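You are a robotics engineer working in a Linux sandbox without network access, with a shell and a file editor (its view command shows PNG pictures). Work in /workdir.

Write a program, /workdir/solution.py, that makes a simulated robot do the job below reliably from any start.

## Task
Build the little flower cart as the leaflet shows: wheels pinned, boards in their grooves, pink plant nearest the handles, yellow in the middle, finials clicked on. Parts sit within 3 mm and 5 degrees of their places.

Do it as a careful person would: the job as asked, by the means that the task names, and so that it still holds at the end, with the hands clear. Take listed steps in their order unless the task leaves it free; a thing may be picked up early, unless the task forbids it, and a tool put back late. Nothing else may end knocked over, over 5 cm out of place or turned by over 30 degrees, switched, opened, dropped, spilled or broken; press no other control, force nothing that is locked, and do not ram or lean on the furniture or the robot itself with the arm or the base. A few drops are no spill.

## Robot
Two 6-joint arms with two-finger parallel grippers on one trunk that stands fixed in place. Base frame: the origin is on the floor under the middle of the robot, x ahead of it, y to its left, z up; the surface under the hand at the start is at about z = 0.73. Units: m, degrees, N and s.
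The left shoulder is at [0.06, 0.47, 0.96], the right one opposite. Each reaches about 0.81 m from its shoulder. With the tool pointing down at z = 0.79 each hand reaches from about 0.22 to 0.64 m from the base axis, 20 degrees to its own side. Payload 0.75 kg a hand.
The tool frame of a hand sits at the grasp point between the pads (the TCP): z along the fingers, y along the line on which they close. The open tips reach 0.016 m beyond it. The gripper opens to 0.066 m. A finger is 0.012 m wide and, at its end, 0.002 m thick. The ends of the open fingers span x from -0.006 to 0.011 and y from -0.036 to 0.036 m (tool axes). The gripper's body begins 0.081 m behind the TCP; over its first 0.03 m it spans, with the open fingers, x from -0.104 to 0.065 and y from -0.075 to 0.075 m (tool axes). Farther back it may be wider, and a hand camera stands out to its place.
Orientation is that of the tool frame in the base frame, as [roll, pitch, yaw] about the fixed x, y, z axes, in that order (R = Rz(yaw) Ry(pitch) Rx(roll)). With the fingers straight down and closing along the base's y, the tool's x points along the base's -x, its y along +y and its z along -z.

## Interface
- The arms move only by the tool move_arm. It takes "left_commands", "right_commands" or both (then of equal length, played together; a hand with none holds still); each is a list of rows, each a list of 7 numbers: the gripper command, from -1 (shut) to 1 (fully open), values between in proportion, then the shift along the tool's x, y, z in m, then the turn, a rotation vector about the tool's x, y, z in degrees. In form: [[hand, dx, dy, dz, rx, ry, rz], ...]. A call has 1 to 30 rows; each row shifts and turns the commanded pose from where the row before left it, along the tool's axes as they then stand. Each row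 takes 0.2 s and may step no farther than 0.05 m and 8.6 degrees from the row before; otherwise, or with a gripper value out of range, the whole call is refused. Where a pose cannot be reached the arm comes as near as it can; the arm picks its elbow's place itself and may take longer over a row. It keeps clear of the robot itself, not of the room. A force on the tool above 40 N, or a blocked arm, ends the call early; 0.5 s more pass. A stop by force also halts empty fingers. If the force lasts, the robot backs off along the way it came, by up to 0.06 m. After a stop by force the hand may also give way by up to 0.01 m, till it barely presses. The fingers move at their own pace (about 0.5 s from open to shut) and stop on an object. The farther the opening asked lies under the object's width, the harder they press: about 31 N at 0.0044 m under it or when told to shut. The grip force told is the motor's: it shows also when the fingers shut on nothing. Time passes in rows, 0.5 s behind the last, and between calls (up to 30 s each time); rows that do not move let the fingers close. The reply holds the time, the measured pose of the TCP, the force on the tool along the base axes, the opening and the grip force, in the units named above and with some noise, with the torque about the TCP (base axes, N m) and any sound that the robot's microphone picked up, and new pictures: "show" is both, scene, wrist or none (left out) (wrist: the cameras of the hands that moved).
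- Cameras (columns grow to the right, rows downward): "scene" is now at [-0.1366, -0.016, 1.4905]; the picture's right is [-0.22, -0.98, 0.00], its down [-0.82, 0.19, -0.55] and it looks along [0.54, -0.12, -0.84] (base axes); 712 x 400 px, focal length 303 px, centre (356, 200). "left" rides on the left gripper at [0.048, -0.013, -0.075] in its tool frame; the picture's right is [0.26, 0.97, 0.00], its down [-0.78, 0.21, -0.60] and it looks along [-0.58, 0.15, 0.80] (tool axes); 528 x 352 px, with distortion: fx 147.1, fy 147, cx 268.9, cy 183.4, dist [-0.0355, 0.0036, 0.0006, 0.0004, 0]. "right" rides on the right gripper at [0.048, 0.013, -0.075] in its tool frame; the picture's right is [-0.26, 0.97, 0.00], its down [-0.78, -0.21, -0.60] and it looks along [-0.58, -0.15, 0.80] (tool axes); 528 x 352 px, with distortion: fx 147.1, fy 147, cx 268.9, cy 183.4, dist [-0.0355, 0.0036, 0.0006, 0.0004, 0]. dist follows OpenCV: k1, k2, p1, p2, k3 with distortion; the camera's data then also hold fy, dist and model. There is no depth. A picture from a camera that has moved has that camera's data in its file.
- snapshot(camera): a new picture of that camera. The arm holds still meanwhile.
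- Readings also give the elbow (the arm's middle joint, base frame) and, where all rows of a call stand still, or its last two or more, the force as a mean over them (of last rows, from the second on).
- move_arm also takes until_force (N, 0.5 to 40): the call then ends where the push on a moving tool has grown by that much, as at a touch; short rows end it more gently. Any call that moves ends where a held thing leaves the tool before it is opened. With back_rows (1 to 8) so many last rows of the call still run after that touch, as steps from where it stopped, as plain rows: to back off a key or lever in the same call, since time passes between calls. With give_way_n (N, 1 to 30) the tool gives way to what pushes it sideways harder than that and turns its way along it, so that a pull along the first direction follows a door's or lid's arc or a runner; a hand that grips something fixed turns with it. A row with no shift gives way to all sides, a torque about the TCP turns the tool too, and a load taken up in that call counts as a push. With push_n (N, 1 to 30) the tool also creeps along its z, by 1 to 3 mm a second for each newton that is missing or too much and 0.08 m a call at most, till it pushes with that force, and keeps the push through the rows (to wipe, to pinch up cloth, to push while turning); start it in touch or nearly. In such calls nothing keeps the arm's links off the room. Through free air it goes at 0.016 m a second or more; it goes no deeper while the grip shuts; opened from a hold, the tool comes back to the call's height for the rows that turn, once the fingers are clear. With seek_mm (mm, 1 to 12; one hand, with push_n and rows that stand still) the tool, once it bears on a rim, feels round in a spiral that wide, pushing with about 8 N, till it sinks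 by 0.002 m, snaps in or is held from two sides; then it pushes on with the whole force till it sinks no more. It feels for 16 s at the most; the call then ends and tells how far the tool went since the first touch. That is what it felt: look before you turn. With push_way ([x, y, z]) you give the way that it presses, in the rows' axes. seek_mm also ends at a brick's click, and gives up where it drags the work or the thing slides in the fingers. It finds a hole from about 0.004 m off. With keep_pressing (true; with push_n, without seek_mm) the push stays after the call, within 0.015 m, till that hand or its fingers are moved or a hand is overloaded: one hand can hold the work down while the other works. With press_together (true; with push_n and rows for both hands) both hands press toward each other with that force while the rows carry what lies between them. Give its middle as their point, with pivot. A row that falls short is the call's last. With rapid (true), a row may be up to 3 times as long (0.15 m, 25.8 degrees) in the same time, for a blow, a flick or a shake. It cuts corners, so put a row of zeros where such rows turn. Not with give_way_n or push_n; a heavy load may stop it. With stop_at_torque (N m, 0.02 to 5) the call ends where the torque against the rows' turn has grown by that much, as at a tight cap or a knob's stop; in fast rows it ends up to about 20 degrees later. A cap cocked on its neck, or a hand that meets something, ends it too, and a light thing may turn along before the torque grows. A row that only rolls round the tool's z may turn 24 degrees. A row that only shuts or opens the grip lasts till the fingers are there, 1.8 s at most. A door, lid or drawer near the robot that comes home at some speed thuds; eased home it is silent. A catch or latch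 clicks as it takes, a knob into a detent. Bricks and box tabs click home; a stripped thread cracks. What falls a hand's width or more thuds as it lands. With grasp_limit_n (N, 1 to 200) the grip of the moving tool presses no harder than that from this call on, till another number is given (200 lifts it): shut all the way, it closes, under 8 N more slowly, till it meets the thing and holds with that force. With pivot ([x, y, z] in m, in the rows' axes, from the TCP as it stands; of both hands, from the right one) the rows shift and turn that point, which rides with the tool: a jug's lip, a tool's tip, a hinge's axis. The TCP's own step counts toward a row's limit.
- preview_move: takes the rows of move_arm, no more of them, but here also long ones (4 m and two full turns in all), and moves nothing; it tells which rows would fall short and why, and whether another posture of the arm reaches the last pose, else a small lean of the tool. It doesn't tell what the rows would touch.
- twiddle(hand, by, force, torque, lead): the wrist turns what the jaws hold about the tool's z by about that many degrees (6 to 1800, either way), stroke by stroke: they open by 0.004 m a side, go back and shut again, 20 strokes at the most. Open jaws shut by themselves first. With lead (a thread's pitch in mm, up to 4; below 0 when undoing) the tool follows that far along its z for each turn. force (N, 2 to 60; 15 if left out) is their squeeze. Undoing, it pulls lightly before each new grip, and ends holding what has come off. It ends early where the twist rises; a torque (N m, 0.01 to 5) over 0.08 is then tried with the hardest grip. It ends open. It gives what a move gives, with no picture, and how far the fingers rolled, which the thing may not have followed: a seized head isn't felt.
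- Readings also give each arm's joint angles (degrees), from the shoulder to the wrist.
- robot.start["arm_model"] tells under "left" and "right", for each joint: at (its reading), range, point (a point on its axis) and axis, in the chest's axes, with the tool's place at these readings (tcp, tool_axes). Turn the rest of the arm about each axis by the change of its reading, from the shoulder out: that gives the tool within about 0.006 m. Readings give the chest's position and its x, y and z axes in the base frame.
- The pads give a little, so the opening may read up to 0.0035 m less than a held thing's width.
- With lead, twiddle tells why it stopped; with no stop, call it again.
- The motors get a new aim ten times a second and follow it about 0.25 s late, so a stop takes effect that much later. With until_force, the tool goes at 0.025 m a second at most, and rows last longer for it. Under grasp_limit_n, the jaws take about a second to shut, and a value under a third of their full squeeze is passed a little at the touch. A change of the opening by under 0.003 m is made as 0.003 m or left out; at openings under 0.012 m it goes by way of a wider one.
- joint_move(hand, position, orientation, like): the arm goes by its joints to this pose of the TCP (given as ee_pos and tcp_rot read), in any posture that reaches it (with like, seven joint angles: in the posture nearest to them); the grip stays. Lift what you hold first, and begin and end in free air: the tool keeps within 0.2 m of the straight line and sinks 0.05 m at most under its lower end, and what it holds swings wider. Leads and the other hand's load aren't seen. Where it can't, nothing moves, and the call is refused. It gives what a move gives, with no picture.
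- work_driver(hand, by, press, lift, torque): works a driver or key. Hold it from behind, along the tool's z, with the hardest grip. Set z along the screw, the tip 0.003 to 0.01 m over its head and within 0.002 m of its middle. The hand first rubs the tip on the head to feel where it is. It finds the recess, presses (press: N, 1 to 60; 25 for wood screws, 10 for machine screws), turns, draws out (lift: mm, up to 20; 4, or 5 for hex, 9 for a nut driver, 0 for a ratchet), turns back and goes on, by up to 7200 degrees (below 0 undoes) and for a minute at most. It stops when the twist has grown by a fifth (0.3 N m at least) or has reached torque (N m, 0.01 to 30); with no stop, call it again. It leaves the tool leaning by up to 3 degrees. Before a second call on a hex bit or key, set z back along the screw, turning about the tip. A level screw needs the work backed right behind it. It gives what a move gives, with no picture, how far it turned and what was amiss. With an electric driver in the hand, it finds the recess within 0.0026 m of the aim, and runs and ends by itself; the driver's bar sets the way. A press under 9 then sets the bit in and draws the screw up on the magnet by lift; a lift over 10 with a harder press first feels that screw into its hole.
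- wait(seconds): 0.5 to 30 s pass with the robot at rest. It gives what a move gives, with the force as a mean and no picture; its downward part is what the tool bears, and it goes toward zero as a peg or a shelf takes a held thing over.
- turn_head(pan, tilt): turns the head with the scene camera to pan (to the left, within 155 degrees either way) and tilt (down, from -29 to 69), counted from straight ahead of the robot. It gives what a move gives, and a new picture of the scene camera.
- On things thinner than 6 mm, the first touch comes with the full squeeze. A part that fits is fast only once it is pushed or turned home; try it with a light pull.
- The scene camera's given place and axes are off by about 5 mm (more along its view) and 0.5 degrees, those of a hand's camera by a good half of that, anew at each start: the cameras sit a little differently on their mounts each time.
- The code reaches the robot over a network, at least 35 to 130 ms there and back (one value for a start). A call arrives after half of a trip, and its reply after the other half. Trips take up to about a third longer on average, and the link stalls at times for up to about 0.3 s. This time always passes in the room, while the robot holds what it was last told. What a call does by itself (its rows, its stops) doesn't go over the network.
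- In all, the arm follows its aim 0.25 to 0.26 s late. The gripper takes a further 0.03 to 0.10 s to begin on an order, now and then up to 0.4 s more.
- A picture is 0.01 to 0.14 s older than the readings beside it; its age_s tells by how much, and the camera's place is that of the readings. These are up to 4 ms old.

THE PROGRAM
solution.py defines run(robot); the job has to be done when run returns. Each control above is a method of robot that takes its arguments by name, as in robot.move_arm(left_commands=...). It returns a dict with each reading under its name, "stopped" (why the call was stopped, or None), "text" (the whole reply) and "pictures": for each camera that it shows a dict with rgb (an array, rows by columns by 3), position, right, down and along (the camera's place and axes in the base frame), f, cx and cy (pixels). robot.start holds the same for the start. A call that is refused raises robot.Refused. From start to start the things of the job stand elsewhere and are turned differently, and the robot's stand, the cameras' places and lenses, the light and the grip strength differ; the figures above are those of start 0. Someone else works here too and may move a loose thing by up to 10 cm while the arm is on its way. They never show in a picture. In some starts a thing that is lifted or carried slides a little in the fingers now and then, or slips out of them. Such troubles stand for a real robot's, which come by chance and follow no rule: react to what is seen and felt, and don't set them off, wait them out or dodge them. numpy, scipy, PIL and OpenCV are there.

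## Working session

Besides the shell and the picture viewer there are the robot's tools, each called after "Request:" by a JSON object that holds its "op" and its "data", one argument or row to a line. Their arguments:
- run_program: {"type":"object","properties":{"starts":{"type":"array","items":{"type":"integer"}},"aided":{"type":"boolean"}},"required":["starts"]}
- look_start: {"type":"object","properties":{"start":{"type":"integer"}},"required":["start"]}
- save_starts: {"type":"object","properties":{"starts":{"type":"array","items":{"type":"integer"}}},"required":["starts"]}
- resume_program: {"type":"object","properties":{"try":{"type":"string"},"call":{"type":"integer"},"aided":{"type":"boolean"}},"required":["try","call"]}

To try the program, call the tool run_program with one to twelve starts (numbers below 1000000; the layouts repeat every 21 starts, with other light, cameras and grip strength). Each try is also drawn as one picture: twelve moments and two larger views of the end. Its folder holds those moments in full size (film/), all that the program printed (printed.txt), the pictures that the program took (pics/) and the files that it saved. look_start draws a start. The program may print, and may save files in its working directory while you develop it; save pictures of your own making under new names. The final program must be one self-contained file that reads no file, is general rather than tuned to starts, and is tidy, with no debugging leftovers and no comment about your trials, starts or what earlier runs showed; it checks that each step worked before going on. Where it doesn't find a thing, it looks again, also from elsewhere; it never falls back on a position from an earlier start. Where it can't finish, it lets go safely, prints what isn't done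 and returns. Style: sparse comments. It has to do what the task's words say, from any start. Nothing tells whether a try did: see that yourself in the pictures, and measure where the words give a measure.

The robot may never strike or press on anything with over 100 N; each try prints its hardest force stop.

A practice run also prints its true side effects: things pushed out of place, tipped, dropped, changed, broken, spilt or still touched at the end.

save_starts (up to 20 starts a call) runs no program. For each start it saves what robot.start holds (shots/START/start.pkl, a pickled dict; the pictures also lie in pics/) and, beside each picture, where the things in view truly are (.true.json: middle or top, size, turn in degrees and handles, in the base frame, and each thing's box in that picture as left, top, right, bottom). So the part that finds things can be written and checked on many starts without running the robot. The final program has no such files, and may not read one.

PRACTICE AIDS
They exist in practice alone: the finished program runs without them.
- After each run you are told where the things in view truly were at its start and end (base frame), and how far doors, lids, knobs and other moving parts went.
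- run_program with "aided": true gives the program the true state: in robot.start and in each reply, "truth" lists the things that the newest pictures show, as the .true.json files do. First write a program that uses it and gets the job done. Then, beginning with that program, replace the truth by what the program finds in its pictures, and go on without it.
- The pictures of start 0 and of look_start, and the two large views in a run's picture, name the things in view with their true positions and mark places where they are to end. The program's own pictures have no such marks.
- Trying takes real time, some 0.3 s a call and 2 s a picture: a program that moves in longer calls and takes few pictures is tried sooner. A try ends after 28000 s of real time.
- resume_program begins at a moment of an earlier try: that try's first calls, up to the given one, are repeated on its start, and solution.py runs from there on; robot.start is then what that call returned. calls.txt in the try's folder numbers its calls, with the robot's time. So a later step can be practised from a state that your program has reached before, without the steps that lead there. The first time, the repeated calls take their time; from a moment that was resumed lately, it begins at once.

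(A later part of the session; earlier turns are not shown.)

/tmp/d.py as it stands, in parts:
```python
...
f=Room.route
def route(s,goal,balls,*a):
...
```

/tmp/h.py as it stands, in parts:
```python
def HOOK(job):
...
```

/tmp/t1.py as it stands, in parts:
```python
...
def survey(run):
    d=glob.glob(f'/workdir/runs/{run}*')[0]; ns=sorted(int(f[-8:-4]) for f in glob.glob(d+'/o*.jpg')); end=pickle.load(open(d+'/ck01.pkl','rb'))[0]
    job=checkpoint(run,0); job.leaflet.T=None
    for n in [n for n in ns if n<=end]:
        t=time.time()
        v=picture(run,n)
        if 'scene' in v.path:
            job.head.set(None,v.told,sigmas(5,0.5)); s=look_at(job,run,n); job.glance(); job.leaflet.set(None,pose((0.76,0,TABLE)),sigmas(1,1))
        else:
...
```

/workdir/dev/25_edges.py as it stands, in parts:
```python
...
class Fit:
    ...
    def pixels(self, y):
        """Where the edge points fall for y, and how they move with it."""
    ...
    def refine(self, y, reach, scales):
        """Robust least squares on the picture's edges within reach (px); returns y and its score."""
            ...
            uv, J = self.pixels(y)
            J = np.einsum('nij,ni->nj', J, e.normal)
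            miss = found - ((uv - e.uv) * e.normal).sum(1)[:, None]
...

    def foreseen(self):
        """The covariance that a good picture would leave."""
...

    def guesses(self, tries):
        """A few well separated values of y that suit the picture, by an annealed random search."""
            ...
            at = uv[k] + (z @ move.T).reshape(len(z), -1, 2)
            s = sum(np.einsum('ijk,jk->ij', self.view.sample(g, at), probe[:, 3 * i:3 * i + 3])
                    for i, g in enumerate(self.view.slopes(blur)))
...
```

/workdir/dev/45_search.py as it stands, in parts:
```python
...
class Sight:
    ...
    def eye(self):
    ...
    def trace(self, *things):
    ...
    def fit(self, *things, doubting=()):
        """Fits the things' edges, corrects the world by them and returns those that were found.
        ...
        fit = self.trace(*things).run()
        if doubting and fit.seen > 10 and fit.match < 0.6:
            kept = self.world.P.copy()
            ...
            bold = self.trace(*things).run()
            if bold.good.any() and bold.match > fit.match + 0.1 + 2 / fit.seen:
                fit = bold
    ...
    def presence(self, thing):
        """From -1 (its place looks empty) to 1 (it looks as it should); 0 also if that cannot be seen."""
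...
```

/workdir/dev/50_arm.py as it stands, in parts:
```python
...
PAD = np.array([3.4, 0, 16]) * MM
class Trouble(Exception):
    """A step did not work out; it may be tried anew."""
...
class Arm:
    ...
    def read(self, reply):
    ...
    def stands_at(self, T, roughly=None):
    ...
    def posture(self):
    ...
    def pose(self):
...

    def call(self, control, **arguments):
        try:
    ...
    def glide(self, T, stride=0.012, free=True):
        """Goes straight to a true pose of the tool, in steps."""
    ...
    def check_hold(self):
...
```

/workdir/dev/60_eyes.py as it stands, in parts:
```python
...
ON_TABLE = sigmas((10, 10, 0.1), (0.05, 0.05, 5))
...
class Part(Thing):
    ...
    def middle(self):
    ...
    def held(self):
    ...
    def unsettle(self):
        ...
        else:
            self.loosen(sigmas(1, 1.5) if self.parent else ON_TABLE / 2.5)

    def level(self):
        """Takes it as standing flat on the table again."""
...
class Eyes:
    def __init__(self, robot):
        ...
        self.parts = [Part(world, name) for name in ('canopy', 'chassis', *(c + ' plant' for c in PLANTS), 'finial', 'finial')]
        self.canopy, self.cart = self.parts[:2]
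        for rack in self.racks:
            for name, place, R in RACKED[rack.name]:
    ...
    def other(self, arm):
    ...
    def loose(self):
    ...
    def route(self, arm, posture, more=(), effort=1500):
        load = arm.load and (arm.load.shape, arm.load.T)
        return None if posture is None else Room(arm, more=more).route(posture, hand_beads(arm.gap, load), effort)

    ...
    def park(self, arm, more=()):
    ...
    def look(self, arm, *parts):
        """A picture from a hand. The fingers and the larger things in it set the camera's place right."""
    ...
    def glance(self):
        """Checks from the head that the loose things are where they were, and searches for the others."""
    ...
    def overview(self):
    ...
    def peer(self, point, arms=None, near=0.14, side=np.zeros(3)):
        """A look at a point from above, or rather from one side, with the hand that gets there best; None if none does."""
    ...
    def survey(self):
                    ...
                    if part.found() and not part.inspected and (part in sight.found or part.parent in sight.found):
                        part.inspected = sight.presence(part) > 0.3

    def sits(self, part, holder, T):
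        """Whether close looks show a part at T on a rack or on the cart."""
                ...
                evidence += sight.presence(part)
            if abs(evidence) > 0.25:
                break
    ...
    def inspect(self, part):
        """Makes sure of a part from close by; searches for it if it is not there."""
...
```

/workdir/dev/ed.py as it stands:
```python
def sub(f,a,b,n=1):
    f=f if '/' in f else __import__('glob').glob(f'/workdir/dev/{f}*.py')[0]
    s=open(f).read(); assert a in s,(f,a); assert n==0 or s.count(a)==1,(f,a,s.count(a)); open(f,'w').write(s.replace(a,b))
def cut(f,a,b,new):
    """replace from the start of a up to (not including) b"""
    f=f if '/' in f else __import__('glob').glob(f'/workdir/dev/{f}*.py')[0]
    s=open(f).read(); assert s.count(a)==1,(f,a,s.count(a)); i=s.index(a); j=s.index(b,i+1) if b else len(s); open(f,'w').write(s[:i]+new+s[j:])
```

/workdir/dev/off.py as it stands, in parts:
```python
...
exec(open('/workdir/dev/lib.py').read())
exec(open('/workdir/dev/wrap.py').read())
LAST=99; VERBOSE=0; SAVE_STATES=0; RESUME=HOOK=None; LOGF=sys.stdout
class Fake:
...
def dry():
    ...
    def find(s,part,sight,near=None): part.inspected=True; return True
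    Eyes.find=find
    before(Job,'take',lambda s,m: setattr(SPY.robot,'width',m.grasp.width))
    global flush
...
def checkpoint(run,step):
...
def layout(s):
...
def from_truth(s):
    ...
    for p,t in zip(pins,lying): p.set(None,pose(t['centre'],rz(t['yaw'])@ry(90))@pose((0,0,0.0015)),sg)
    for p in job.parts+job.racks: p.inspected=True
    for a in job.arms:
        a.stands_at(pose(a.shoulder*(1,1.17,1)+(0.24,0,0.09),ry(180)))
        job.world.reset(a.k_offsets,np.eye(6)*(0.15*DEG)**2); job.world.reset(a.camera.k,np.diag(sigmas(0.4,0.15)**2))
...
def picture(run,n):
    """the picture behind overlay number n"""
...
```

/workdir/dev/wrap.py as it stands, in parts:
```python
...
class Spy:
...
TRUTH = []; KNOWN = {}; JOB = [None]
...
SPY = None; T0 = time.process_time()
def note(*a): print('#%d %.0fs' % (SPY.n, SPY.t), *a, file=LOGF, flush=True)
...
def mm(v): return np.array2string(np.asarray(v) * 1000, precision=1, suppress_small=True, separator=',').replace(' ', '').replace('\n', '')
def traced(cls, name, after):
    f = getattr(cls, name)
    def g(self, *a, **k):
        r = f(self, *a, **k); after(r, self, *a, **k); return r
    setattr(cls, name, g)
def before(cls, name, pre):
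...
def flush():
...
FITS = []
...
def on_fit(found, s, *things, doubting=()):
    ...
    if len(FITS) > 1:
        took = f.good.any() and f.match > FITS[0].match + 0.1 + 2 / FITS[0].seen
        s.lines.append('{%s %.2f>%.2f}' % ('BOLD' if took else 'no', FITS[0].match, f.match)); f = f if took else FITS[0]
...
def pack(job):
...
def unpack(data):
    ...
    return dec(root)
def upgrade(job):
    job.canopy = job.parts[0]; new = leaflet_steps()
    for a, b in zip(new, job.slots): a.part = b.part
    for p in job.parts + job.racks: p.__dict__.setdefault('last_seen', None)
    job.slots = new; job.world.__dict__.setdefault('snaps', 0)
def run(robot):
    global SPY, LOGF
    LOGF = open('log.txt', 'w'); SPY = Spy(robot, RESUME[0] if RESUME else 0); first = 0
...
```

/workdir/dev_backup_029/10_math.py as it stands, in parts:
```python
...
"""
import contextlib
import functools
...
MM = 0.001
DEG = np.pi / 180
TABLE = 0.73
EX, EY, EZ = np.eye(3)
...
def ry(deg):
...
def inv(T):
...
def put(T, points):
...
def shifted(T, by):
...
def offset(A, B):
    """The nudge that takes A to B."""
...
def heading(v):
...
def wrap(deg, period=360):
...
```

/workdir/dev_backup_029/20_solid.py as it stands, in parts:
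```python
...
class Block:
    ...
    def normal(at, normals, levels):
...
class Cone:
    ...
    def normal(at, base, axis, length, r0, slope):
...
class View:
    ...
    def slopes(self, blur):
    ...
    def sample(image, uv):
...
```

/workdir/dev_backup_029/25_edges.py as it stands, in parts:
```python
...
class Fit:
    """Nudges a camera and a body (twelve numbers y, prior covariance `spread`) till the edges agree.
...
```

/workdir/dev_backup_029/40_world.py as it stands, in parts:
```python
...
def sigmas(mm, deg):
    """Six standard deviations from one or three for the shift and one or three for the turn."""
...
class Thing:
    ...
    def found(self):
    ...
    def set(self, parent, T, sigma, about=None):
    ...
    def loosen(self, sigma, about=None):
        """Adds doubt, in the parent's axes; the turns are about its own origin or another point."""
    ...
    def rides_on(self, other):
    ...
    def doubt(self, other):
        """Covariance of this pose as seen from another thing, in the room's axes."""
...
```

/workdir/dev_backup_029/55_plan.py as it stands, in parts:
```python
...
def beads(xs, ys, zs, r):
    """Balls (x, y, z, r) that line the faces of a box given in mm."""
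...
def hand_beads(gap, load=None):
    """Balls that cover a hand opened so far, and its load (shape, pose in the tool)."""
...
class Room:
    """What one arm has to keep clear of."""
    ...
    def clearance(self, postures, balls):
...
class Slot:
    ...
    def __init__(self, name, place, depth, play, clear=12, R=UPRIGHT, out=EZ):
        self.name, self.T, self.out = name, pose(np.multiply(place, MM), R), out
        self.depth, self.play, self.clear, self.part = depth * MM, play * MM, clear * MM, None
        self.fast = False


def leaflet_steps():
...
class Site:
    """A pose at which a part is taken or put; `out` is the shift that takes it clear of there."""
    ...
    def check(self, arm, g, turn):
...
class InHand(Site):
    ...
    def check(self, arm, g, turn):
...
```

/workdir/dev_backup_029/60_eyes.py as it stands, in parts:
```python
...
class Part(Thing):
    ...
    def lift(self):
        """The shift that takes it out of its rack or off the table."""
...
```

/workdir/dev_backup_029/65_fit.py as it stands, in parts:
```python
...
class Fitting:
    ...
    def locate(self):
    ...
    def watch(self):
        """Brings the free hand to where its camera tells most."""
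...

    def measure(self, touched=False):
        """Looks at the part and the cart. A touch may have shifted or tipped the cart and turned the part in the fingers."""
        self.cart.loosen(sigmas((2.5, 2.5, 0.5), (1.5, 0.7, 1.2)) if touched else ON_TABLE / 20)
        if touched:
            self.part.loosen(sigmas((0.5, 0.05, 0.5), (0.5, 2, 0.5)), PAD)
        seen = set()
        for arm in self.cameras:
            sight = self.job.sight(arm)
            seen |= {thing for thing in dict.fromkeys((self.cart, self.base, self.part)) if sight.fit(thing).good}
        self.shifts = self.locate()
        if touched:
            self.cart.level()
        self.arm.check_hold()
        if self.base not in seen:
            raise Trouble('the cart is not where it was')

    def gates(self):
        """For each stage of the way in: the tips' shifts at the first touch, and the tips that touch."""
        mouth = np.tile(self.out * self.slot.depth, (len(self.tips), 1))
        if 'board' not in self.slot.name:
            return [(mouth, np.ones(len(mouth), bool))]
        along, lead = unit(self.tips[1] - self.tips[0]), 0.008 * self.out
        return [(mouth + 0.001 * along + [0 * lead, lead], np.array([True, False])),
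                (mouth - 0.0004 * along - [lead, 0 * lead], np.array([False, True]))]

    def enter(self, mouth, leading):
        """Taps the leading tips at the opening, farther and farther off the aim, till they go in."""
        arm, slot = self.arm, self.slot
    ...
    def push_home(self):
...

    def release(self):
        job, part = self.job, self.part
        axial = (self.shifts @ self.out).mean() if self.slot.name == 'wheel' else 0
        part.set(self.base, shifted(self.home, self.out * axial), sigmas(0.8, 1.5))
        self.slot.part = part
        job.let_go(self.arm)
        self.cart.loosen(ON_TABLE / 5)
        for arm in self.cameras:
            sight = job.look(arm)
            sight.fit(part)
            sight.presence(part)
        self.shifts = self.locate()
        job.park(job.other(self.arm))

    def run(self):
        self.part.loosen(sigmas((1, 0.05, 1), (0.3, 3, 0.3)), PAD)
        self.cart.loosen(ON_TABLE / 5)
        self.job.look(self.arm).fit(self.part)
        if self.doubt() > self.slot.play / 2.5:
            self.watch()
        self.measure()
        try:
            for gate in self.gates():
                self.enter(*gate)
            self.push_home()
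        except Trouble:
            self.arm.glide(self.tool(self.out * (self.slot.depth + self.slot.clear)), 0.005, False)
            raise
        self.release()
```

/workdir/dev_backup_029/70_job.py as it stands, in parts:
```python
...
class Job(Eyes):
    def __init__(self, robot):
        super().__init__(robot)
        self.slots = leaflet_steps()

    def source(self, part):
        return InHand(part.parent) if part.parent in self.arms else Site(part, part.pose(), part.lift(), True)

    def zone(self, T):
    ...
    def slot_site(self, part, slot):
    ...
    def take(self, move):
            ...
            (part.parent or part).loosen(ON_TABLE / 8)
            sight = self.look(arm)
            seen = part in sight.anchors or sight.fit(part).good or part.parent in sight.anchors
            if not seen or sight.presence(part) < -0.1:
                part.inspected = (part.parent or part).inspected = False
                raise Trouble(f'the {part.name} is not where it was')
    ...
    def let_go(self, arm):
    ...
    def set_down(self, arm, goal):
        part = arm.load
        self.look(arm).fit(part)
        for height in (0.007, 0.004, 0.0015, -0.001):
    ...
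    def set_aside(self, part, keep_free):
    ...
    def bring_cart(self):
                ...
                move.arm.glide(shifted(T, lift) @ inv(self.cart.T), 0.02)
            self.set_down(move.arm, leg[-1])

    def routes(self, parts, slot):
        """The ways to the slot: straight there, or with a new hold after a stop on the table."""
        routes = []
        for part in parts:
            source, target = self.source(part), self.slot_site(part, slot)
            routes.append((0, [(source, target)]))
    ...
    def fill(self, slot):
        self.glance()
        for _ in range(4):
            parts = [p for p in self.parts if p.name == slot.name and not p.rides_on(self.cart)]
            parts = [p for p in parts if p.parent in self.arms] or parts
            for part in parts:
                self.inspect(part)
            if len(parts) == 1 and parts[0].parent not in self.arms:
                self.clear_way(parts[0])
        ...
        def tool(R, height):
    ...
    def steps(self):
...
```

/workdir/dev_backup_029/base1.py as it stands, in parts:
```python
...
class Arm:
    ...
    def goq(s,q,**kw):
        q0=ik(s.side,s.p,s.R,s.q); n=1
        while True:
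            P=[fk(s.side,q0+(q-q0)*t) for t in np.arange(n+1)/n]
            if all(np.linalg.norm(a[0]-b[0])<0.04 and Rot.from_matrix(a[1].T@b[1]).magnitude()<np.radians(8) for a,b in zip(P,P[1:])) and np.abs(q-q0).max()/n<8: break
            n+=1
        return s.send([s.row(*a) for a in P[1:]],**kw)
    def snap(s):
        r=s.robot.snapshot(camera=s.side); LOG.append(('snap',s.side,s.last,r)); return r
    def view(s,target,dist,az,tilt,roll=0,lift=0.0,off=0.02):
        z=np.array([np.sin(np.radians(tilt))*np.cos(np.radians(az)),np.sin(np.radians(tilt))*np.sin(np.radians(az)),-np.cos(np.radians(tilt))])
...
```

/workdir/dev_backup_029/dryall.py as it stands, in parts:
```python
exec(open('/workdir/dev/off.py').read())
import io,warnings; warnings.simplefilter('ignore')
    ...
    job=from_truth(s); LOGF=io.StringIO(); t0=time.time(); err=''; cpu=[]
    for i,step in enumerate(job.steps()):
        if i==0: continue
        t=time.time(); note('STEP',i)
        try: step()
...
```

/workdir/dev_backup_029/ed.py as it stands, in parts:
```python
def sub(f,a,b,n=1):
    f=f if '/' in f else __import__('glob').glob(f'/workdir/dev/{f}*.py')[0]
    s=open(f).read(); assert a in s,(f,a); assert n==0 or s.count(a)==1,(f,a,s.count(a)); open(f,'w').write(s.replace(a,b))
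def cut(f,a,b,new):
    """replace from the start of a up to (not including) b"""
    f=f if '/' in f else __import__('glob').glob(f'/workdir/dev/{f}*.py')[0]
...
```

```bash
cd /workdir && cat > /tmp/v2.py <<'EOF'
def guesses(self, root, weights, tries):
        rng, e = np.random.default_rng(1), self.edges
        k = rng.choice(len(weights), min(np.count_nonzero(weights), 250), replace=False, p=weights / weights.sum())
        uv, J = self.pixels(self.y)
        across = np.einsum('nij,ni->nj', J[k], e.normal[k]) @ root / np.sqrt(len(k))
        _, size, modes = np.linalg.svd(across, full_matrices=False)
        self.vague = max(self.vague,size[0])
        if size[0] < 1:
            return []
        size, root = size[size > 0.4], root @ modes[size > 0.4].T
        move = (J[k] @ root).reshape(-1, len(size))
        probe = (e.normal[k][:, :, None] * e.way[k][:, None]).reshape(-1, 6).astype(np.float32)
        blurs = [blur for blur in BL if blur < max(size[0] * 0.7, 1.6)]
        z = rng.normal(size=(int(tries * min(1, size[0] / 8)**1.5)+50, len(size))) * 1.5 * (size > min(blurs[0] / 2, size[0] / 3))
        for blur in blurs:
            at = uv[k] + (z @ move.T).reshape(len(z), -1, 2)
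            s = sum(np.einsum('ijk,jk->ij', self.view.sample(g, at), probe[:, 3 * i:3 * i + 3])
                    for i, g in enumerate(self.view.slopes(blur)))
            s = np.where(e.either[k], abs(s), s)
            score = (s / (abs(s) + 0.35 * e.expected[k])).mean(1) - PEN * (z * z).sum(1)
            rest, kept = z[np.argsort(-score)[:300]], []
            while len(rest) and len(kept) < 6 * blur:
                kept.append(rest[0])
                rest = rest[np.linalg.norm((rest - rest[0]) * size, axis=1) > 1.0 * blur]
            z = np.repeat(kept, 40, 0)
            jitter = rng.normal(size=z.shape) * np.minimum(0.6 * blur / size, 0.7) * (rng.random(z.shape) < size / blur)
            z += jitter * (np.arange(len(z)) % 40 > 0)[:, None]
        return [self.y + root @ z for z in kept[:4]]
def settle(self, y):
        if self.vague > 4: y = self.refine(y, 7, (4, 3))[0]
        return self.refine(self.refine(y, 4, (2.5, 1.5))[0], 2, (1, 0.8))
def rate(self):
    e = self.edges
    self.y, self.score = self.refine(self.y, 3, (1.2, 0.8, 0.6, 0.5))
    hits, total = (np.bincount(e.owner, e.weight ** 2 * w, len(e.seen)) for w in ((self.like > 0.04) & (abs(self.miss) < 0.8), 1))
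    self.match, self.matches = hits.sum() / total.sum(), hits / (total + 1e-9)
def run(self, tries=2500):
        if self.seen > 2:
            self.y = max(map(self.settle, [self.y] + self.guesses(np.linalg.cholesky(self.spread),self.edges.trust,tries)), key=lambda trial: trial[1])[0]
            self.trace()
        if self.seen > 2:
            rate(self); e = self.edges
            if self.vague > 3 and len(self.wanted) > 1:
                for k in np.flatnonzero((self.matches < 0.75) & (e.seen > 12)):
                    block = slice(6*k+6, 6*k+12)
                    root = np.eye(len(self.y))[:, block] @ np.linalg.cholesky(np.linalg.inv(self.firm[block, block]))
                    G=self.guesses(root*1.3, e.trust*(e.owner==k), tries)[:2]
                    if G: self.y = max((self.refine(y, 3, (2,1.2,0.8)) for y in [self.y] + G), key=lambda trial: trial[1])[0]
            if self.vague > 4:
                self.y = max(self.refine(self.y, 2, (1, 0.8)), self.settle(self.y), key=lambda trial: trial[1])[0]
                rate(self)
        return self
Fit.guesses=guesses; Fit.settle=settle; Fit.run=run
BL=(4,4,3,3,2,2,1.5,1.5,1); PEN=0.002
EOF
sed 's/^BL=.*/BL=(6,4,4,3,3,2,2,1.5,1.5,1); PEN=0.001/' /tmp/v2.py > /tmp/v3.py
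(OMP_NUM_THREADS=1 python /tmp/b2.py /tmp/v2.py > /tmp/o0.txt &  OMP_NUM_THREADS=1 python /tmp/b2.py /tmp/v3.py > /tmp/o1.txt; wait); cat /tmp/o0.txt /tmp/o1.txt
```

```text
0 [0.08 0.17 0.14 0.05 0.09 0.08 0.07 0.04 0.   0.01]
3 [0.   0.   0.   0.   0.   0.02 0.03 0.   0.   0.  ]
6 [0.46 0.   0.04 0.   0.01 0.   0.12 0.   0.   0.  ]
9 [0.   0.   0.   0.99 0.   0.   0.   0.   0.   0.  ]
12 [0.   0.   0.04 0.   0.11 0.08 0.   0.   0.05 0.  ]
15 [0. 0. 0. 0. 0. 0. 0. 0. 0. 0.]
fail 0.05 partial 0.21666666666666667 time 0.5300387104352315
0 [0.08 0.19 0.14 0.06 0.08 0.07 0.08 0.06 0.   0.01]
3 [0.   0.   0.   0.74 0.   0.02 0.02 0.   0.   0.  ]
6 [0.46 0.   0.04 0.   0.01 0.   0.12 0.   0.   0.  ]
9 [0.   0.   0.   0.99 0.   0.   0.   0.   0.   0.  ]
12 [0.   0.   0.04 0.   0.11 0.08 0.   0.   0.05 0.  ]
15 [0. 0. 0. 0. 0. 0. 0. 0. 0. 0.]
fail 0.06666666666666667 partial 0.25 time 0.5353726585706075
```

```bash
cd /workdir && cat > /tmp/e3.py <<'EOF'
exec(open('/workdir/dev/ed.py').read())
cut('25','    def settle(self, y):','    def foreseen(self):','''    def settle(self, y):
        if self.vague > 4:
            y = self.refine(y, 7, (4, 3))[0]
        return self.refine(self.refine(y, 4, (2.5, 1.5))[0], 2, (1, 0.8))

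''')
cut('25','    def guesses(self, tries):',None,'''    def guesses(self, root, weights, tries):
        """A few well separated values of y that suit the picture, by an annealed random search along the columns of root."""
        rng, e = np.random.default_rng(1), self.edges
        k = rng.choice(len(weights), min(np.count_nonzero(weights), 250), replace=False, p=weights / weights.sum())
        uv, J = self.pixels(self.y)
        across = np.einsum('nij,ni->nj', J[k], e.normal[k]) @ root / np.sqrt(len(k))
        _, size, modes = np.linalg.svd(across, full_matrices=False)
        self.vague = max(self.vague, size[0])
        if size[0] < 1:
            return []
        size, root = size[size > 0.4], root @ modes[size > 0.4].T
        move = (J[k] @ root).reshape(-1, len(size))
        probe = (e.normal[k][:, :, None] * e.way[k][:, None]).reshape(-1, 6).astype(np.float32)
        blurs = [blur for blur in (4, 4, 3, 3, 2, 2, 1.5, 1.5, 1) if blur < max(size[0] * 0.7, 1.6)]
        z = rng.normal(size=(50 + int(tries * min(1, size[0] / 8) ** 1.5), len(size))) * 1.5 * (size > min(blurs[0] / 2, size[0] / 3))
        for blur in blurs:
            at = uv[k] + (z @ move.T).reshape(len(z), -1, 2)
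            s = sum(np.einsum('ijk,jk->ij', self.view.sample(g, at), probe[:, 3 * i:3 * i + 3])
                    for i, g in enumerate(self.view.slopes(blur)))
            s = np.where(e.either[k], abs(s), s)
            score = (s / (abs(s) + 0.35 * e.expected[k])).mean(1) - 0.002 * (z * z).sum(1)
            rest, kept = z[np.argsort(-score)[:300]], []
            while len(rest) and len(kept) < 6 * blur:
                kept.append(rest[0])
                rest = rest[np.linalg.norm((rest - rest[0]) * size, axis=1) > blur]
            z = np.repeat(kept, 40, 0)
            jitter = rng.normal(size=z.shape) * np.minimum(0.6 * blur / size, 0.7) * (rng.random(z.shape) < size / blur)
            z += jitter * (np.arange(len(z)) % 40 > 0)[:, None]
        return [self.y + root @ z for z in kept[:4]]

    def choose(self, trials):
        self.y = max(trials, key=lambda trial: trial[1])[0]

    def polish(self):
        e = self.edges
        self.y, self.score = self.refine(self.y, 3, (1.2, 0.8, 0.6, 0.5))
        hit = (self.like > 0.04) & (abs(self.miss) < 0.8)
        hits, total = (np.bincount(e.owner, e.weight ** 2 * counted, len(e.seen)) for counted in (hit, 1))
        self.match, self.matches = hits.sum() / total.sum(), hits / (total + 1e-9)

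    def run(self, tries=2500):
        if self.seen > 2:
            self.choose(map(self.settle, [self.y] + self.guesses(np.linalg.cholesky(self.spread), self.edges.trust, tries)))
            self.trace()
        if self.seen <= 2:
            return self
        self.polish()
        e = self.edges
        if self.vague > 3:
            for k in np.flatnonzero((self.matches < 0.75) & (e.seen > 12) & (len(e.seen) > 1)):
                own = slice(6 * k + 6, 6 * k + 12)
                root = 1.3 * np.eye(len(self.y))[:, own] @ np.linalg.cholesky(np.linalg.inv(self.firm[own, own]))
                guesses = self.guesses(root, e.trust * (e.owner == k), tries)[:2]
                self.choose(self.refine(y, 3, (2, 1.2, 0.8)) for y in [self.y] + guesses)
            self.choose([self.refine(self.y, 2, (1, 0.8)), self.settle(self.y)])
            self.polish()
        self.good = (e.seen > 3) & (self.matches > min(0.38 + 0.02 * self.vague, 0.55))
        self.good &= e.seen[self.good].sum() > max(min(3 + 2 * self.vague, 30), 0.25 * self.seen)
        if self.good.any() and not self.good[e.owner].all():
            e.trust *= self.good[e.owner]
            self.y = self.refine(self.y, 2, (0.6, 0.5))[0]
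        return self
''')
sub('45','fit.seen > 10 and fit.match < 0.6:','fit.seen > 10 and fit.match < 0.66:')
sub('45','if bold.good.any() and bold.match > fit.match + 0.1 + 2 / fit.seen:','if bold.good.any() and bold.match > fit.match + 0.05 + 2 / fit.seen and bold.score > 1.15 * fit.score + 2:')
sub('/workdir/dev/wrap.py','f.match > FITS[0].match + 0.1 + 2 / FITS[0].seen','f.match > FITS[0].match + 0.05 + 2 / FITS[0].seen and f.score > 1.15 * FITS[0].score + 2')
s=open('/tmp/t1.py').read().replace("job=checkpoint(run,0); job.leaflet.T=None","job=checkpoint(run,0); job.leaflet.T=None\n    for a in job.arms: a.stands_at(pose(a.shoulder*(1,1.17,1)+(0.24,0,0.09),ry(180)))").replace("        v=picture(run,n)\n","        v=picture(run,n)\n        if 'right' in v.path: a=job.arms[0]; a.stands_at(pose(a.shoulder*(1,1.17,1)+(0.24,0,0.09),ry(180)))\n")
open('/tmp/t1.py','w').write(s)
EOF
python /tmp/e3.py; (OMP_NUM_THREADS=1 python /tmp/b2.py > /tmp/o0.txt & OMP_NUM_THREADS=1 python /tmp/t1.py 029_start2 2>&1 | grep -v "find [wbcpy]"; wait); tail -1 /tmp/o0.txt
```

```text
#10 0s find finial [625.3 356.3 738.6 | 0.0 81.0 -150.4]
#10 0s find finial False
  @10 scene: wheelR 0.98/51~2.0 ; (wheel 0.70) boardR 0.93/95~2.0 ; (board 0.69) canopy 0.92/152~3.0 ; (canopy 0.49) chassi 0.76/184~1.4 ; (chassi 0.63) pink 0.87/14~1.6 ; (pink 0.59) yellow 0.84/14~1.3 ; (yellow 0.49) !purple 0.46/3~0.9 ; (purple 0.57) finial 0.96/9~0.2 ; (finial 0.14)
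   11.8s
  @15 left: f0.95 wheelR 0.87/71~23.2 boardR 0.72/117~8.6 canopy 0.87/275~15.3 chassi 0.72/471~12.9 !wheel 0.45/45~19.6 wheel 0.67/56~21.5 side 0.88/49~9.3 side 0.85/51~7.9 tail 0.84/20~7.1 ; (finial 0.00) (linch 0.46) (linch 0.41)
   0.9s
  @19 left: f1.00 {no 0.59>0.67} boardR 0.55/166~4.6 canopy 0.84/25~3.6 !chassi 0.43/30~4.2 side 0.59/94~4.5 side 0.61/118~4.6 tail 0.57/55~4.4 ; (finial 0.45) (linch 0.00) (linch 0.00)
   0.8s
  @23 left: f0.96 wheelR 0.95/7~1.5 boardR 0.66/180~1.4 canopy 0.92/75~1.6 chassi 0.75/248~1.0 pink 0.93/14~1.1 wheel 0.67/11~1.6 side 0.46/87~1.5 side 0.77/151~1.3 tail 0.76/90~1.4 ; (finial 0.53) (linch 0.00) (linch 0.00)
   0.5s
  @30 right: f0.99 {BOLD 0.52>0.73} wheelR 0.94/60~17.2 canopy 0.88/250~27.5 chassi 0.63/457~13.9 pink 0.74/21~13.0 !yellow 1.00/1~21.9 !wheel 0.53/24~13.5 wheel 0.56/29~14.1 ; (finial 0.00) (linch -0.17) (linch -0.08)
   1.2s
  @35 right: f0.99 wheelR 0.88/97~12.5 pole 0.55/59~12.4 wheel 0.56/88~12.3 pole 0.79/78~12.4 ; (finial 0.00) (linch 0.40) (linch 0.38)
   0.4s
  @39 right: f0.96 wheelR 0.86/181~0.8 wheel 0.47/127~0.7 pole 0.95/82~1.2 wheel 0.67/122~0.6 pole 0.87/71~1.0 ; (finial 0.00) (linch 0.42) (linch -0.17)
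   0.3s
fail 0.06666666666666667 partial 0.25 time 0.5744158069292704
```

```bash
cd /workdir && cat > /tmp/e4.py <<'EOF'
exec(open('/workdir/dev/ed.py').read())
sub('60','self.loosen(sigmas(1, 1.5) if self.parent else ON_TABLE / 2.5)','self.loosen(sigmas(1.5, 2.5) if self.parent else ON_TABLE / 2.5)')
sub('60','if abs(evidence) > 0.25:','if abs(evidence) > 0.3:')
cut('65','    def measure(self, touched=False):','        along, lead','''    def measure(self, touched=False):
        """Looks at the part and the cart. A touch may have shifted or tipped the cart and turned the part in the fingers."""
        self.arm.check_hold()
        self.cart.loosen(sigmas((2.5, 2.5, 0.5), (1.5, 0.7, 1.2)) if touched else ON_TABLE / 20)
        if touched:
            self.part.loosen(sigmas((0.5, 0.05, 0.5), (0.5, 2, 0.5)), PAD)
        seen, group = False, self.job.group(self.cart)
        for arm in self.cameras:
            sight = self.job.sight(arm)
            seen |= bool(sight.fit(*group, doubting=[self.cart]))
            sight.fit(self.part, doubting=[self.part])
        self.shifts = self.locate()
        if touched:
            self.cart.level()
        if not seen:
            self.cart.inspected = False
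            raise Trouble('the cart is not where it was')

    def gates(self):
        """For each stage of the way in: the tips' shifts at the first touch, and the tips that touch."""
        mouth = np.tile(self.out * self.slot.depth, (len(self.tips), 1))
        if self.slot.name == 'canopy':
            tops = np.array([put(p.T, (0, 0, 0.154)) for p in self.job.parts if p.name == 'pole'])
            mouth[:, :2] = np.clip((tops[np.argsort(tops[:, 0] * self.tips[1, 0])] - self.tips)[:, :2], -0.004, 0.004)
        if 'board' not in self.slot.name:
            return [(mouth, np.ones(len(mouth), bool))]
''')
cut('65','    def release(self):',None,'''    def release(self):
        job, part, slot = self.job, self.part, self.slot
        axial = (self.shifts @ self.out).mean() if slot.name == 'wheel' else 0
        part.set(self.base, shifted(self.home, self.out * axial), sigmas(0.8, 1.5))
        slot.part, slot.fast, part.last_seen = part, False, part.middle()
        job.let_go(self.arm)
        self.cart.loosen(ON_TABLE / 5)
        evidence = sum(job.look(arm, part).presence(part) for arm in self.cameras)
        job.park(job.other(self.arm))
        if evidence < 0.15 and not job.sits(part, self.base, part.T):
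            raise Trouble(f'the {slot.name} has not stayed in its place')
        self.shifts = self.locate()
        if (self.shifts @ self.out).max() > (0.0017 if slot.name == 'wheel' else 0.0027) and slot.redone < 2:
            slot.part, slot.redone = None, slot.redone + 1
            raise Trouble(f'the {slot.name} is not home')

    def run(self):
        self.part.loosen(sigmas((1, 0.05, 1), (0.3, 3, 0.3)), PAD)
        self.cart.loosen(ON_TABLE / 5)
        for rider in self.job.group(self.cart)[1:]:
            rider.loosen(sigmas(0.3, 0.5))
        self.job.look(self.arm, self.part)
        if self.doubt() > self.slot.play / 2.5:
            self.watch()
        self.measure()
        try:
            for gate in self.gates():
                self.enter(*gate)
            self.push_home()
        except Trouble:
            if self.arm.load:
                self.arm.check_hold()
                self.arm.glide(self.tool(self.out * (self.slot.depth + self.slot.clear)), 0.005, False)
            raise
        self.release()
''')
sub('55','''        self.depth, self.play, self.clear, self.part = depth * MM, play * MM, clear * MM, None
        self.fast = False
''','''        self.depth, self.play, self.clear = depth * MM, play * MM, clear * MM
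        self.part, self.fast, self.redone = None, False, 0

    def filled(self):
        return self.part is not None and self.part.parent is not None and not self.part.held()
''')
sub('70','''        self.slots = leaflet_steps()

    def source(self, part):
        return InHand(part.parent) if part.parent in self.arms else Site(part, part.pose(), part.lift(), True)
''','''        self.slots, self.station, self.surveyed, self.checked = leaflet_steps(), None, False, False

    def source(self, part):
        if part.held():
            return InHand(part.parent)
        out = EZ * 0.02
        if part.parent in self.racks:
            out[2] += part.parent.shape.high[2] + TABLE - put(part.pose(), part.shape.hull)[:, 2].min()
        elif part.parent:
            slot = min((s for s in self.slots if s.name == part.name), key=lambda s: np.linalg.norm(self.slot_site(part, s).T - part.pose(), axis=0)[3])
            out = self.slot_site(part, slot).out
        return Site(part, part.pose(), out, True)
''')
cut('70','''            sight = self.look(arm)
            seen = part in''','''                part.inspected = (part''','''            sight = self.look(arm, part)
            if not any(t.rides_on(part.parent or part) for t in sight.found) or sight.presence(part) < -0.1:
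''')
sub('70','self.look(arm).fit(part)','self.look(arm, part)',0)
sub('70','''            self.set_down(move.arm, leg[-1])
''','''            self.set_down(move.arm, leg[-1])
        self.station = way[-1]
''')
cut('70','''        self.glance()
        for _ in range(4):''','''            for part in parts:
                self.inspect''','''        self.glance()
        self.inspect(self.cart)
        slot.part = None
        for _ in range(4):
            parts = [p for p in self.parts if p.name == slot.name and not any(s.part is p and s.filled() for s in self.slots)]
            parts = [p for p in parts if p.held()] or [p for p in parts if p.rides_on(self.cart)] or parts
''')
sub('70',"if len(parts) == 1 and parts[0].parent not in self.arms:","if len(parts) == 1 and not parts[0].held():")
sub('70','''            sight = self.look(arm)
            if not sight.fit(self.canopy).good or not sight.fit(finial).good and sight.presence(finial) < 0:
''','''            sight = self.look(arm, finial)
            if self.canopy not in sight.found or finial not in sight.found and sight.presence(finial) < 0:
''')
EOF
python /tmp/e4.py; sed -n '/def recover/,$p' dev/70_job.py | head -3; cat layouts.txt | head -5
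```

```text
    def recover(self):
        """Takes the hands away from the work and finds out how things stand."""
        for arm in self.arms:
== 0 [0.3378, 0.1016, 0.9869] [0.3356, -0.249, 1.0252] [-12.8, 56.7] [-0.1366 -0.016   1.4905] 303.0 147.1 [-0.0003, 0.0, 0.96]
   ball finial [0.597, 0.479, 0.739] [0.018, 0.018, 0.024] -61.0 81 {}
   ball finial [0.607, 0.045, 0.739] [0.018, 0.018, 0.024] 159.0 81 {}
   board rack [0.473, 0.312, 0.739] [0.195, 0.13, 0.018] -87.0 0 {}
   canopy pole [0.557, -0.336, 0.813] [0.01, 0.01, 0.154] -88.0 0 {}
```

```bash
cd /workdir && cat > /tmp/e5.py <<'EOF'
exec(open('/workdir/dev/ed.py').read())
cut('65',"        if self.slot.name == 'canopy':","        if 'board' not in","")
sub('65',"sigmas(0.8, 1.5))\n        slot.part","sigmas(0.6, min(0.003 / part.shape.radius ** 2, 2)))\n        slot.part")
sub('65',"rider.loosen(sigmas(0.3, 0.5))","rider.loosen(sigmas(0.3, 0.2))")
cut('70','    def recover(self):',None,'''    def check(self):
        """Looks at the finished cart from both sides; a part that is plainly missing is fitted anew."""
        evidence = np.zeros(len(self.slots))
        for side in self.cart.pose()[:3, 1] * [[1], [-1]]:
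            sight = self.peer(put(self.cart.pose(), (0.02, 0, 0.08)), near=0.2, side=1.2 * side)
            if not sight or not any(part.rides_on(self.cart) for part in sight.found):
                self.cart.inspected = False
                raise Trouble('the cart is not where it was')
            evidence += [sight.presence(slot.part) for slot in self.slots]
        for slot in itertools.compress(self.slots, evidence < -0.2):
            if not self.sits(slot.part, slot.part.parent, slot.part.T):
                raise Trouble(f'a {slot.name} has come off')
        for arm in self.arms:
            self.park(arm)
        self.checked = True

    def astray(self):
        """Whether the cart has to be brought to its station, and can still be held by its tray."""
        if self.station is None or not self.cart.found():
            return True
        off = offset(self.station, self.cart.pose())
        return (np.linalg.norm(off[:2]) > 0.03 or abs(off[5]) > 15 * DEG) and not self.slots[7].filled()

    def undone(self):
        """What is left to do, in order, as (words, action)."""
        if not self.surveyed:
            yield 'finding the parts', self.survey
        if self.astray():
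            yield 'bringing the chassis within reach', self.bring_cart
        for slot in self.slots:
            if not slot.filled():
                yield f'fitting a {slot.name}', functools.partial(self.fill, slot)
        if not all(slot.fast for slot in self.slots[-2:]):
            yield 'clicking the finials on', self.click_finials
        if not self.checked:
            yield 'the last check', self.check

    def recover(self):
        """Takes the hands away from the work and finds out how things stand."""
        for arm in self.arms:
            arm.call('wait', seconds=1)
            with contextlib.suppress(Trouble):
                if arm.load:
                    arm.check_hold()
            if arm.pose()[2, 3] < TABLE + 0.27 and Room(arm).clearance([arm.posture()], arm.beads()) < 0.004:
                with contextlib.suppress(Trouble):
                    arm.glide(shifted(arm.pose(), EZ * 0.03) if arm.load else arm.pose() @ pose((0, 0, -0.03)), free=False)
        self.overview()

    def build(self):
        failures, troubled = collections.Counter(), False
        while max(failures.values(), default=0) < 12:
            words, action = next(self.undone(), ('', None))
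            if action is None:
                return
            try:
                (self.recover if troubled and self.surveyed else action)()
                troubled = False
            except (Trouble, ArithmeticError, ValueError) as trouble:
                print(f'Trouble with {words}: {trouble}')
                failures[words], troubled = failures[words] + 1, True

    def give_up(self):
        """Sets down what the hands hold and takes them away."""
        for arm in self.arms:
            with contextlib.suppress(Trouble):
                if arm.load:
                    self.set_aside(arm.load, [])
            with contextlib.suppress(Trouble):
                self.park(arm)


def run(robot):
    job = Job(robot)
    job.build()
    left = [words for words, _ in job.undone()]
    if left:
        job.give_up()
    print('Not done: ' + ', '.join(left) if left else 'The flower cart is built.')
''')
sub('10','import contextlib','import collections\nimport contextlib')
sub('60','''        load = arm.load and (arm.load.shape, arm.load.T)
        return None if posture is None else Room(arm, more=more).route(posture, hand_beads(arm.gap, load), effort)''','''        return None if posture is None else Room(arm, more=more).route(posture, arm.beads(), effort)''')
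sub('50','''    def call(self, control''','''    def beads(self):
        return hand_beads(self.gap, self.load and (self.load.shape, self.load.T))

    def call(self, control''')
sub('60','''                        part.inspected = sight.presence(part) > 0.3
''','''                        part.inspected = sight.presence(part) > 0.3
        self.surveyed = True
''')
sub('60','''        self.canopy, self.cart = self.parts[:2]
''','''        (self.canopy, self.cart), self.surveyed = self.parts[:2], False
''')
sub('70','self.slots, self.station, self.surveyed, self.checked = leaflet_steps(), None, False, False','self.slots, self.station, self.checked = leaflet_steps(), None, False')
w='/workdir/dev/wrap.py'
cut(w,'def run(robot):',None,'''class Enough(BaseException): pass
def step_index(job):
    words, action = next(job.undone(), ('', None))
    if action is None: return 19
    if isinstance(action, functools.partial): return 2 + job.slots.index(action.args[0])
    return {'survey': 0, 'bring_cart': 1, 'click_finials': 17, 'check': 18}[action.__name__]
DONE = set()
def on_step(job, *a):
    i = step_index(job); flush()
    if i not in DONE:
        DONE.add(i); note('STEP', i, 'cpu %.0f' % (time.process_time() - T0))
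        if SAVE_CK: pickle.dump((SPY.n, i, pack(job)), open('ck%02d.pkl' % i, 'wb'))
    if i > LAST: raise Enough()
SAVE_CK = True
for name in ('survey', 'bring_cart', 'fill', 'click_finials', 'check'): before(Job, name, on_step)
traced(Eyes, 'sits', lambda r, s, p, *a: (flush(), note('SITS', p.name, r)))
real_run = run
def run(robot):
    global SPY, LOGF, Job
    LOGF = open('log.txt', 'w'); SPY = Spy(robot, RESUME[0] if RESUME else 0)
    if RESUME:
        job = unpack(RESUME[2]); upgrade(job)
        if HOOK: HOOK(job)
    else: job = Job(SPY)
    JOB[0] = job; Job = lambda robot: job
    try:
        real_run(SPY); flush(); note('END', step_index(job), [(s.name[:4], mm(offset(s.T, inv(job.cart.pose()) @ s.part.pose())[:3])) for s in job.slots if s.filled() and job.cart.found()])
    except Enough: print('ended at step', step_index(job))
    except Exception:
        flush(); note(traceback.format_exc()); print('failed', traceback.format_exc()[-200:])
    pickle.dump(TRUTH, open('truth.pkl', 'wb'))
''')
cut(w,'def upgrade(job):','class Enough','''def upgrade(job):
    new = leaflet_steps()
    for a, b in zip(new, job.slots): a.part, a.fast = b.part, b.fast
    for p in job.parts + job.racks: p.__dict__.setdefault('last_seen', None)
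    job.slots = new; d = job.__dict__; d.setdefault('checked', False); d.setdefault('surveyed', job.cart.found())
    d.setdefault('station', job.cart.pose() if job.cart.found() and job.cart.T[0, 3] < 0.39 else None)
''')
sub('/workdir/dev/off.py',"    for p in job.parts+job.racks: p.inspected=True\n","    for p in job.parts+job.racks: p.inspected=True\n    job.surveyed=True\n")
sub('/workdir/dev/off.py',"RESUME=HOOK=None; LOGF","RESUME=HOOK=None; SAVE_CK=False; LOGF")
sub('/workdir/dev/off.py',"    Eyes.find=find\n","    Eyes.find=find; Eyes.glance=lambda s: None\n    def click(s): s.slots[-1].fast=s.slots[-2].fast=True\n    f=Job.click_finials\n    def cf(s):\n        try: f(s)\n        except Trouble as e:\n            if 'clicked' not in str(e): raise\n        click(s)\n    cf.__name__='click_finials'; Job.click_finials=cf\n")
cut('/workdir/dev/dryall.py',"    for i,step in enumerate(job.steps()):","    L=LOGF","""    while True:
        words,step=next(job.undone(),(0,None))
        if not step: break
        t=time.time()
        try: step()
        except Trouble as e: err='FAILED %s: %s'%(words,e); break
        cpu.append(round(time.time()-t))
""")
s=open(w).read()
s=s.replace("""    def g(self, *a, **k):
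        r = f(self""","""    @functools.wraps(f)
    def g(self, *a, **k):
        r = f(self""").replace("""    def g(self, *a, **k):
        pre(self""","""    @functools.wraps(f)
    def g(self, *a, **k):
        pre(self""")
open(w,'w').write(s)
s=open('/tmp/d.py').read().replace("""    for i,step in enumerate(job.steps()):
        if i: step()
""","""    while True:
        i=step_index(job); words,step=next(job.undone(),(0,None))
        if not step: break
        step()
""").replace("p.rides_on(job.cart):","p.rides_on(job.cart):\n                print([(t.name[:7],mm(t.pose()[:2,3]),round(heading(t.pose()[:3,0]))) for t in job.loose()+[job.leaflet] if np.linalg.norm(t.pose()[:3,3]-p.middle())<0.25])")
open('/tmp/d.py','w').write(s)
EOF
python /tmp/e5.py; export OMP_NUM_THREADS=1; (python dev/dryall.py 0 > /tmp/o0.txt; python /tmp/d.py 3 >> /tmp/o0.txt; python /tmp/d.py 9 >> /tmp/o0.txt) 2>&1 & (for s in 5 8 10; do python /tmp/d.py $s; done > /tmp/o1.txt) 2>&1; wait; cat /tmp/o0.txt /tmp/o1.txt | grep -v "^  File\|^    \^\|^$" | cut -c1-250
```

```text
0  calls 1238 cpu [2, 1, 1, 3, 5, 3, 3, 4, 4, 5, 4, 2, 3, 5, 3, 6, 2, 3] 
    cha:l0.2(0/0) cha:r0.3(0/0) whe:r0.1(0/0) whe:r0.6(8/10) lin:r0.5(16/16)w186 lin:r3.5(24/24)w154 tai:l0.7(0/0)w176 sid:l0.2(0/0)w205 sid:l0.2(0/0)w195 pin:r0.2(15/15)w176 yel:r0.0(0/0)w122 pur:r0.0(0/0)w143 pol:r0.8(30/30)w!! pol:r0.0(0/0)w146 ca
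3 3 no hand can get at the wheel cart [350.0 0.0 730.0 | 0.0 0.0 -90.0]
    raise Trouble(f'no hand can get at the {routes[0][1][0][0].part.name}' if routes else 'the table is full')
[('wheel r', '[650.2,-112.5]', -91), ('pink pl', '[474.,-136.]', 13), ('finial', '[523.,-13.]', -74), ('linch p', '[562.8,-174.5]', -98), ('leaflet', '[760.,100.]', 0)]
[681.0 -68.0 782.0 | 90.0 0.0 -91.0] None
[412.2 -40.0 769.0 | 90.0 0.0 -90.0] ('right', np.float64(0.19961257886688552), np.int64(0))
9 4 no hand can get at the linch pin cart [350.0 -0.0 730.0 | 0.0 0.0 -90.0]
    raise Trouble(f'no hand can get at the {routes[0][1][0][0].part.name}' if routes else 'the table is full')
[('wheel r', '[585.,-245.]', -90), ('pink pl', '[350.,-387.]', -105), ('yellow ', '[400.,-260.]', 30), ('purple ', '[300.,-233.]', -175), ('linch p', '[340.,-300.]', -23)]
[340.0 -300.0 736.0 | 40.0 -90.0 0.0] ('right', np.float64(0.32085389348273263), np.int64(21))
[269.2 -40.0 775.0 | 0.0 0.0 -90.0] ('right', np.float64(0.3901963783229317), np.int64(7))
[('wheel r', '[585.,-245.]', -90), ('linch p', '[661.5,-217.8]', 173)]
[661.5 -217.8 736.0 | -173.0 90.0 0.0] None
[269.2 -40.0 775.0 | 0.0 0.0 -90.0] ('right', np.float64(0.3901963783229317), np.int64(7))
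NO ROUTE left [ 18. -20. 113.  -0.  88.  18.] [300.0 549.9 1050.0 | 180.0 0.0 180.0] ([(30, 'BEYOND', '[-8.8,-43.4,-3.5]'), (30, 'BOARD_RACK', '[-8.8,-43.4,-3.5]')], 303) -> [-81.  53.  55.  44.  85.  71.] [275.5 -36.2 856.6 | -178.5 -44.6 18.3] ([(1
5 16 no hand can get at the finial cart [350.0 -0.0 730.0 | 0.0 0.0 -90.0]
    raise Trouble(f'no hand can get at the {routes[0][1][0][0].part.name}' if routes else 'the table is full')
[('finial', '[763.,444.]', -15)]
[763.0 444.0 739.0 | 0.0 81.0 -15.0] None
[350.0 -109.0 944.0 | 0.0 0.0 -90.0] ('right', np.float64(0.03578813643062562), np.int64(8))
NO ROUTE left [ 18. -20. 113.  -0.  88.  18.] [300.0 549.9 1050.0 | 180.0 0.0 180.0] ([(30, 'BEYOND', '[-8.8,-22.4,-3.5]'), (30, 'BOARD_RACK', '[-8.8,-22.4,-3.5]')], 303) -> [-87.  33.  99.  65.  77. -21.] [256.1 61.3 889.1 | 119.0 -16.6 90.2] ([(20,
8 14 no hand can get at the canopy cart [350.0 0.0 730.0 | 0.0 0.0 -90.0]
    raise Trouble(f'no hand can get at the {routes[0][1][0][0].part.name}' if routes else 'the table is full')
[('canopy', '[712.,172.]', -90), ('leaflet', '[760.,100.]', 0)]
[712.0 172.0 730.0 | 0.0 0.0 -90.0] None
[350.0 0.0 883.0 | 0.0 0.0 -90.0] ('left', np.float64(0.2719083601066896), np.int64(18))
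NO ROUTE left [ 18. -20. 113.  -0.  88.  18.] [300.0 549.9 1050.0 | 180.0 0.0 180.0] ([(30, 'BEYOND', '[-8.8,-22.4,-3.5]'), (30, 'BOARD_RACK', '[-8.8,-22.4,-3.5]')], 303) -> [-87.  33.  99.  65.  77. -21.] [256.1 61.3 889.1 | 119.0 -16.6 90.2] ([(20,
10 14 no hand can get at the canopy cart [350.0 0.0 730.0 | 0.0 0.0 -90.0]
    raise Trouble(f'no hand can get at the {routes[0][1][0][0].part.name}' if routes else 'the table is full')
[('board r', '[543.,301.]', -87), ('canopy', '[720.,185.]', -90), ('leaflet', '[760.,100.]', 0)]
[720.0 185.0 730.0 | 0.0 0.0 -90.0] None
[350.0 0.0 883.0 | 0.0 0.0 -90.0] ('right', np.float64(0.2719083601066896), np.int64(18))
```

```bash
cd /workdir && cat > /tmp/t4.py <<'EOF'
exec(open('/workdir/dev/off.py').read())
for s in range(20):
    L=layout(s); g=lambda n:[(round(t['centre'][0]*1000),round(t['centre'][1]*1000),round(t['centre'][2]*1000-730),t.get('yaw')) for t in L if t['name']==n]
    print(s,'leaf',[x[:2] for x in g('leaflet')],'can',[x[:2] for x in g('striped canopy')],'WR',[(x[0],x[1],x[3]) for x in g('wheel rack')],'pins',g('linch pin'),'fin',[(x[0],x[1],x[3]) for x in g('ball finial')])
ims=[]
for s in (3,9,5,8):
    im=Image.open(sorted(glob.glob(f'/workdir/runs/011_start{s}/pics/*scene.png'))[-1]).convert('RGB'); ims.append(np.array(im.resize((int(im.width*1.3),int(im.height*1.3)),Image.BICUBIC)))
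sheet(ims,'/workdir/pics/a.png')
EOF
python /tmp/t4.py
```

```text
0 leaf [(422, 791)] can [(625, 213)] WR [(584, -270, -88.0)] pins [(614, -284, 26, -88.0), (554, -286, 26, -88.0)] fin [(597, 479, -61.0), (607, 45, 159.0)]
1 leaf [(423, 791)] can [(670, 185)] WR [(617, -259, -112.0)] pins [(583, -262, 26, -112.0), (639, -284, 26, -112.0)] fin [(388, 384, 123.0), (649, 417, -56.0)]
2 leaf [(423, 791)] can [(670, 185)] WR [(597, -292, -86.0)] pins [(568, -309, 26, -86.0), (628, -305, 26, -86.0)] fin [(629, 373, -156.0)]
3 leaf [] can [(591, 260)] WR [] pins [(563, -173, 6, -98.0), (515, -280, 6, -179.0)] fin [(506, 491, 143.0), (523, -13, 106.0)]
4 leaf [(423, 791)] can [(598, 217)] WR [(623, -268, -117.0)] pins [(589, -268, 26, -117.0), (642, -295, 26, -117.0)] fin [(671, 378, 37.0), (576, 495, -61.0)]
5 leaf [] can [(670, 285)] WR [(623, -155, -98.0)] pins [(422, -125, 6, -10.0), (651, -175, 26, -98.0)] fin [(763, 444, 165.0), (544, 399, -176.0)]
6 leaf [(423, 791)] can [(648, 175)] WR [(629, -247, -73.0)] pins [(604, -270, 26, -73.0), (662, -253, 26, -73.0)] fin [(559, -89, 37.0), (650, 489, 151.0)]
7 leaf [(422, 841)] can [(670, 235)] WR [(577, -200, -57.0)] pins [(560, -229, 26, -57.0), (611, -196, 26, -57.0)] fin [(438, 532, -175.0), (640, 389, -147.0)]
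8 leaf [] can [(712, 172)] WR [(619, -206, -85.0)] pins [(590, -223, 26, -85.0), (650, -218, 26, -85.0)] fin [(367, 395, 101.0), (403, 351, 92.0)]
9 leaf [(423, 791)] can [(670, 185)] WR [(585, -245, -90.0)] pins [(389, -145, 6, 168.0), (663, -218, 6, 173.0)] fin [(325, 277, -113.0), (660, 417, 133.0)]
10 leaf [] can [(720, 185)] WR [] pins [] fin [(492, 482, 101.0), (313, 110, -128.0)]
11 leaf [] can [(670, 185)] WR [] pins [(478, -161, 6, -179.0), (622, -262, 26, -87.0)] fin [(343, 250, -165.0)]
12 leaf [] can [(732, 336)] WR [(569, -181, -123.0)] pins [(535, -178, 26, -123.0)] fin [(299, 383, -133.0)]
13 leaf [] can [(670, 185)] WR [(580, -289, -91.0)] pins [(479, -224, 6, 42.0)] fin [(383, 114, -83.0)]
14 leaf [] can [(670, 185)] WR [] pins [(388, -180, 6, -177.0)] fin [(639, 515, -143.0), (321, 89, 133.0)]
15 leaf [] can [(670, 185)] WR [] pins [(518, -261, 26, -84.0)] fin [(374, 121, -113.0), (368, 434, -96.0)]
16 leaf [] can [(656, 207)] WR [] pins [(534, -293, 26, -81.0), (693, -229, 6, -158.0)] fin [(570, 169, 18.0), (476, 115, -64.0)]
17 leaf [] can [(670, 185)] WR [] pins [] fin [(539, 284, -127.0)]
18 leaf [] can [(681, 393)] WR [(609, -211, -58.0)] pins [] fin [(529, 482, -98.0), (367, 188, -161.0)]
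19 leaf [] can [(670, 185)] WR [(575, -257, -93.0)] pins [] fin [(722, 381, 152.0)]
```

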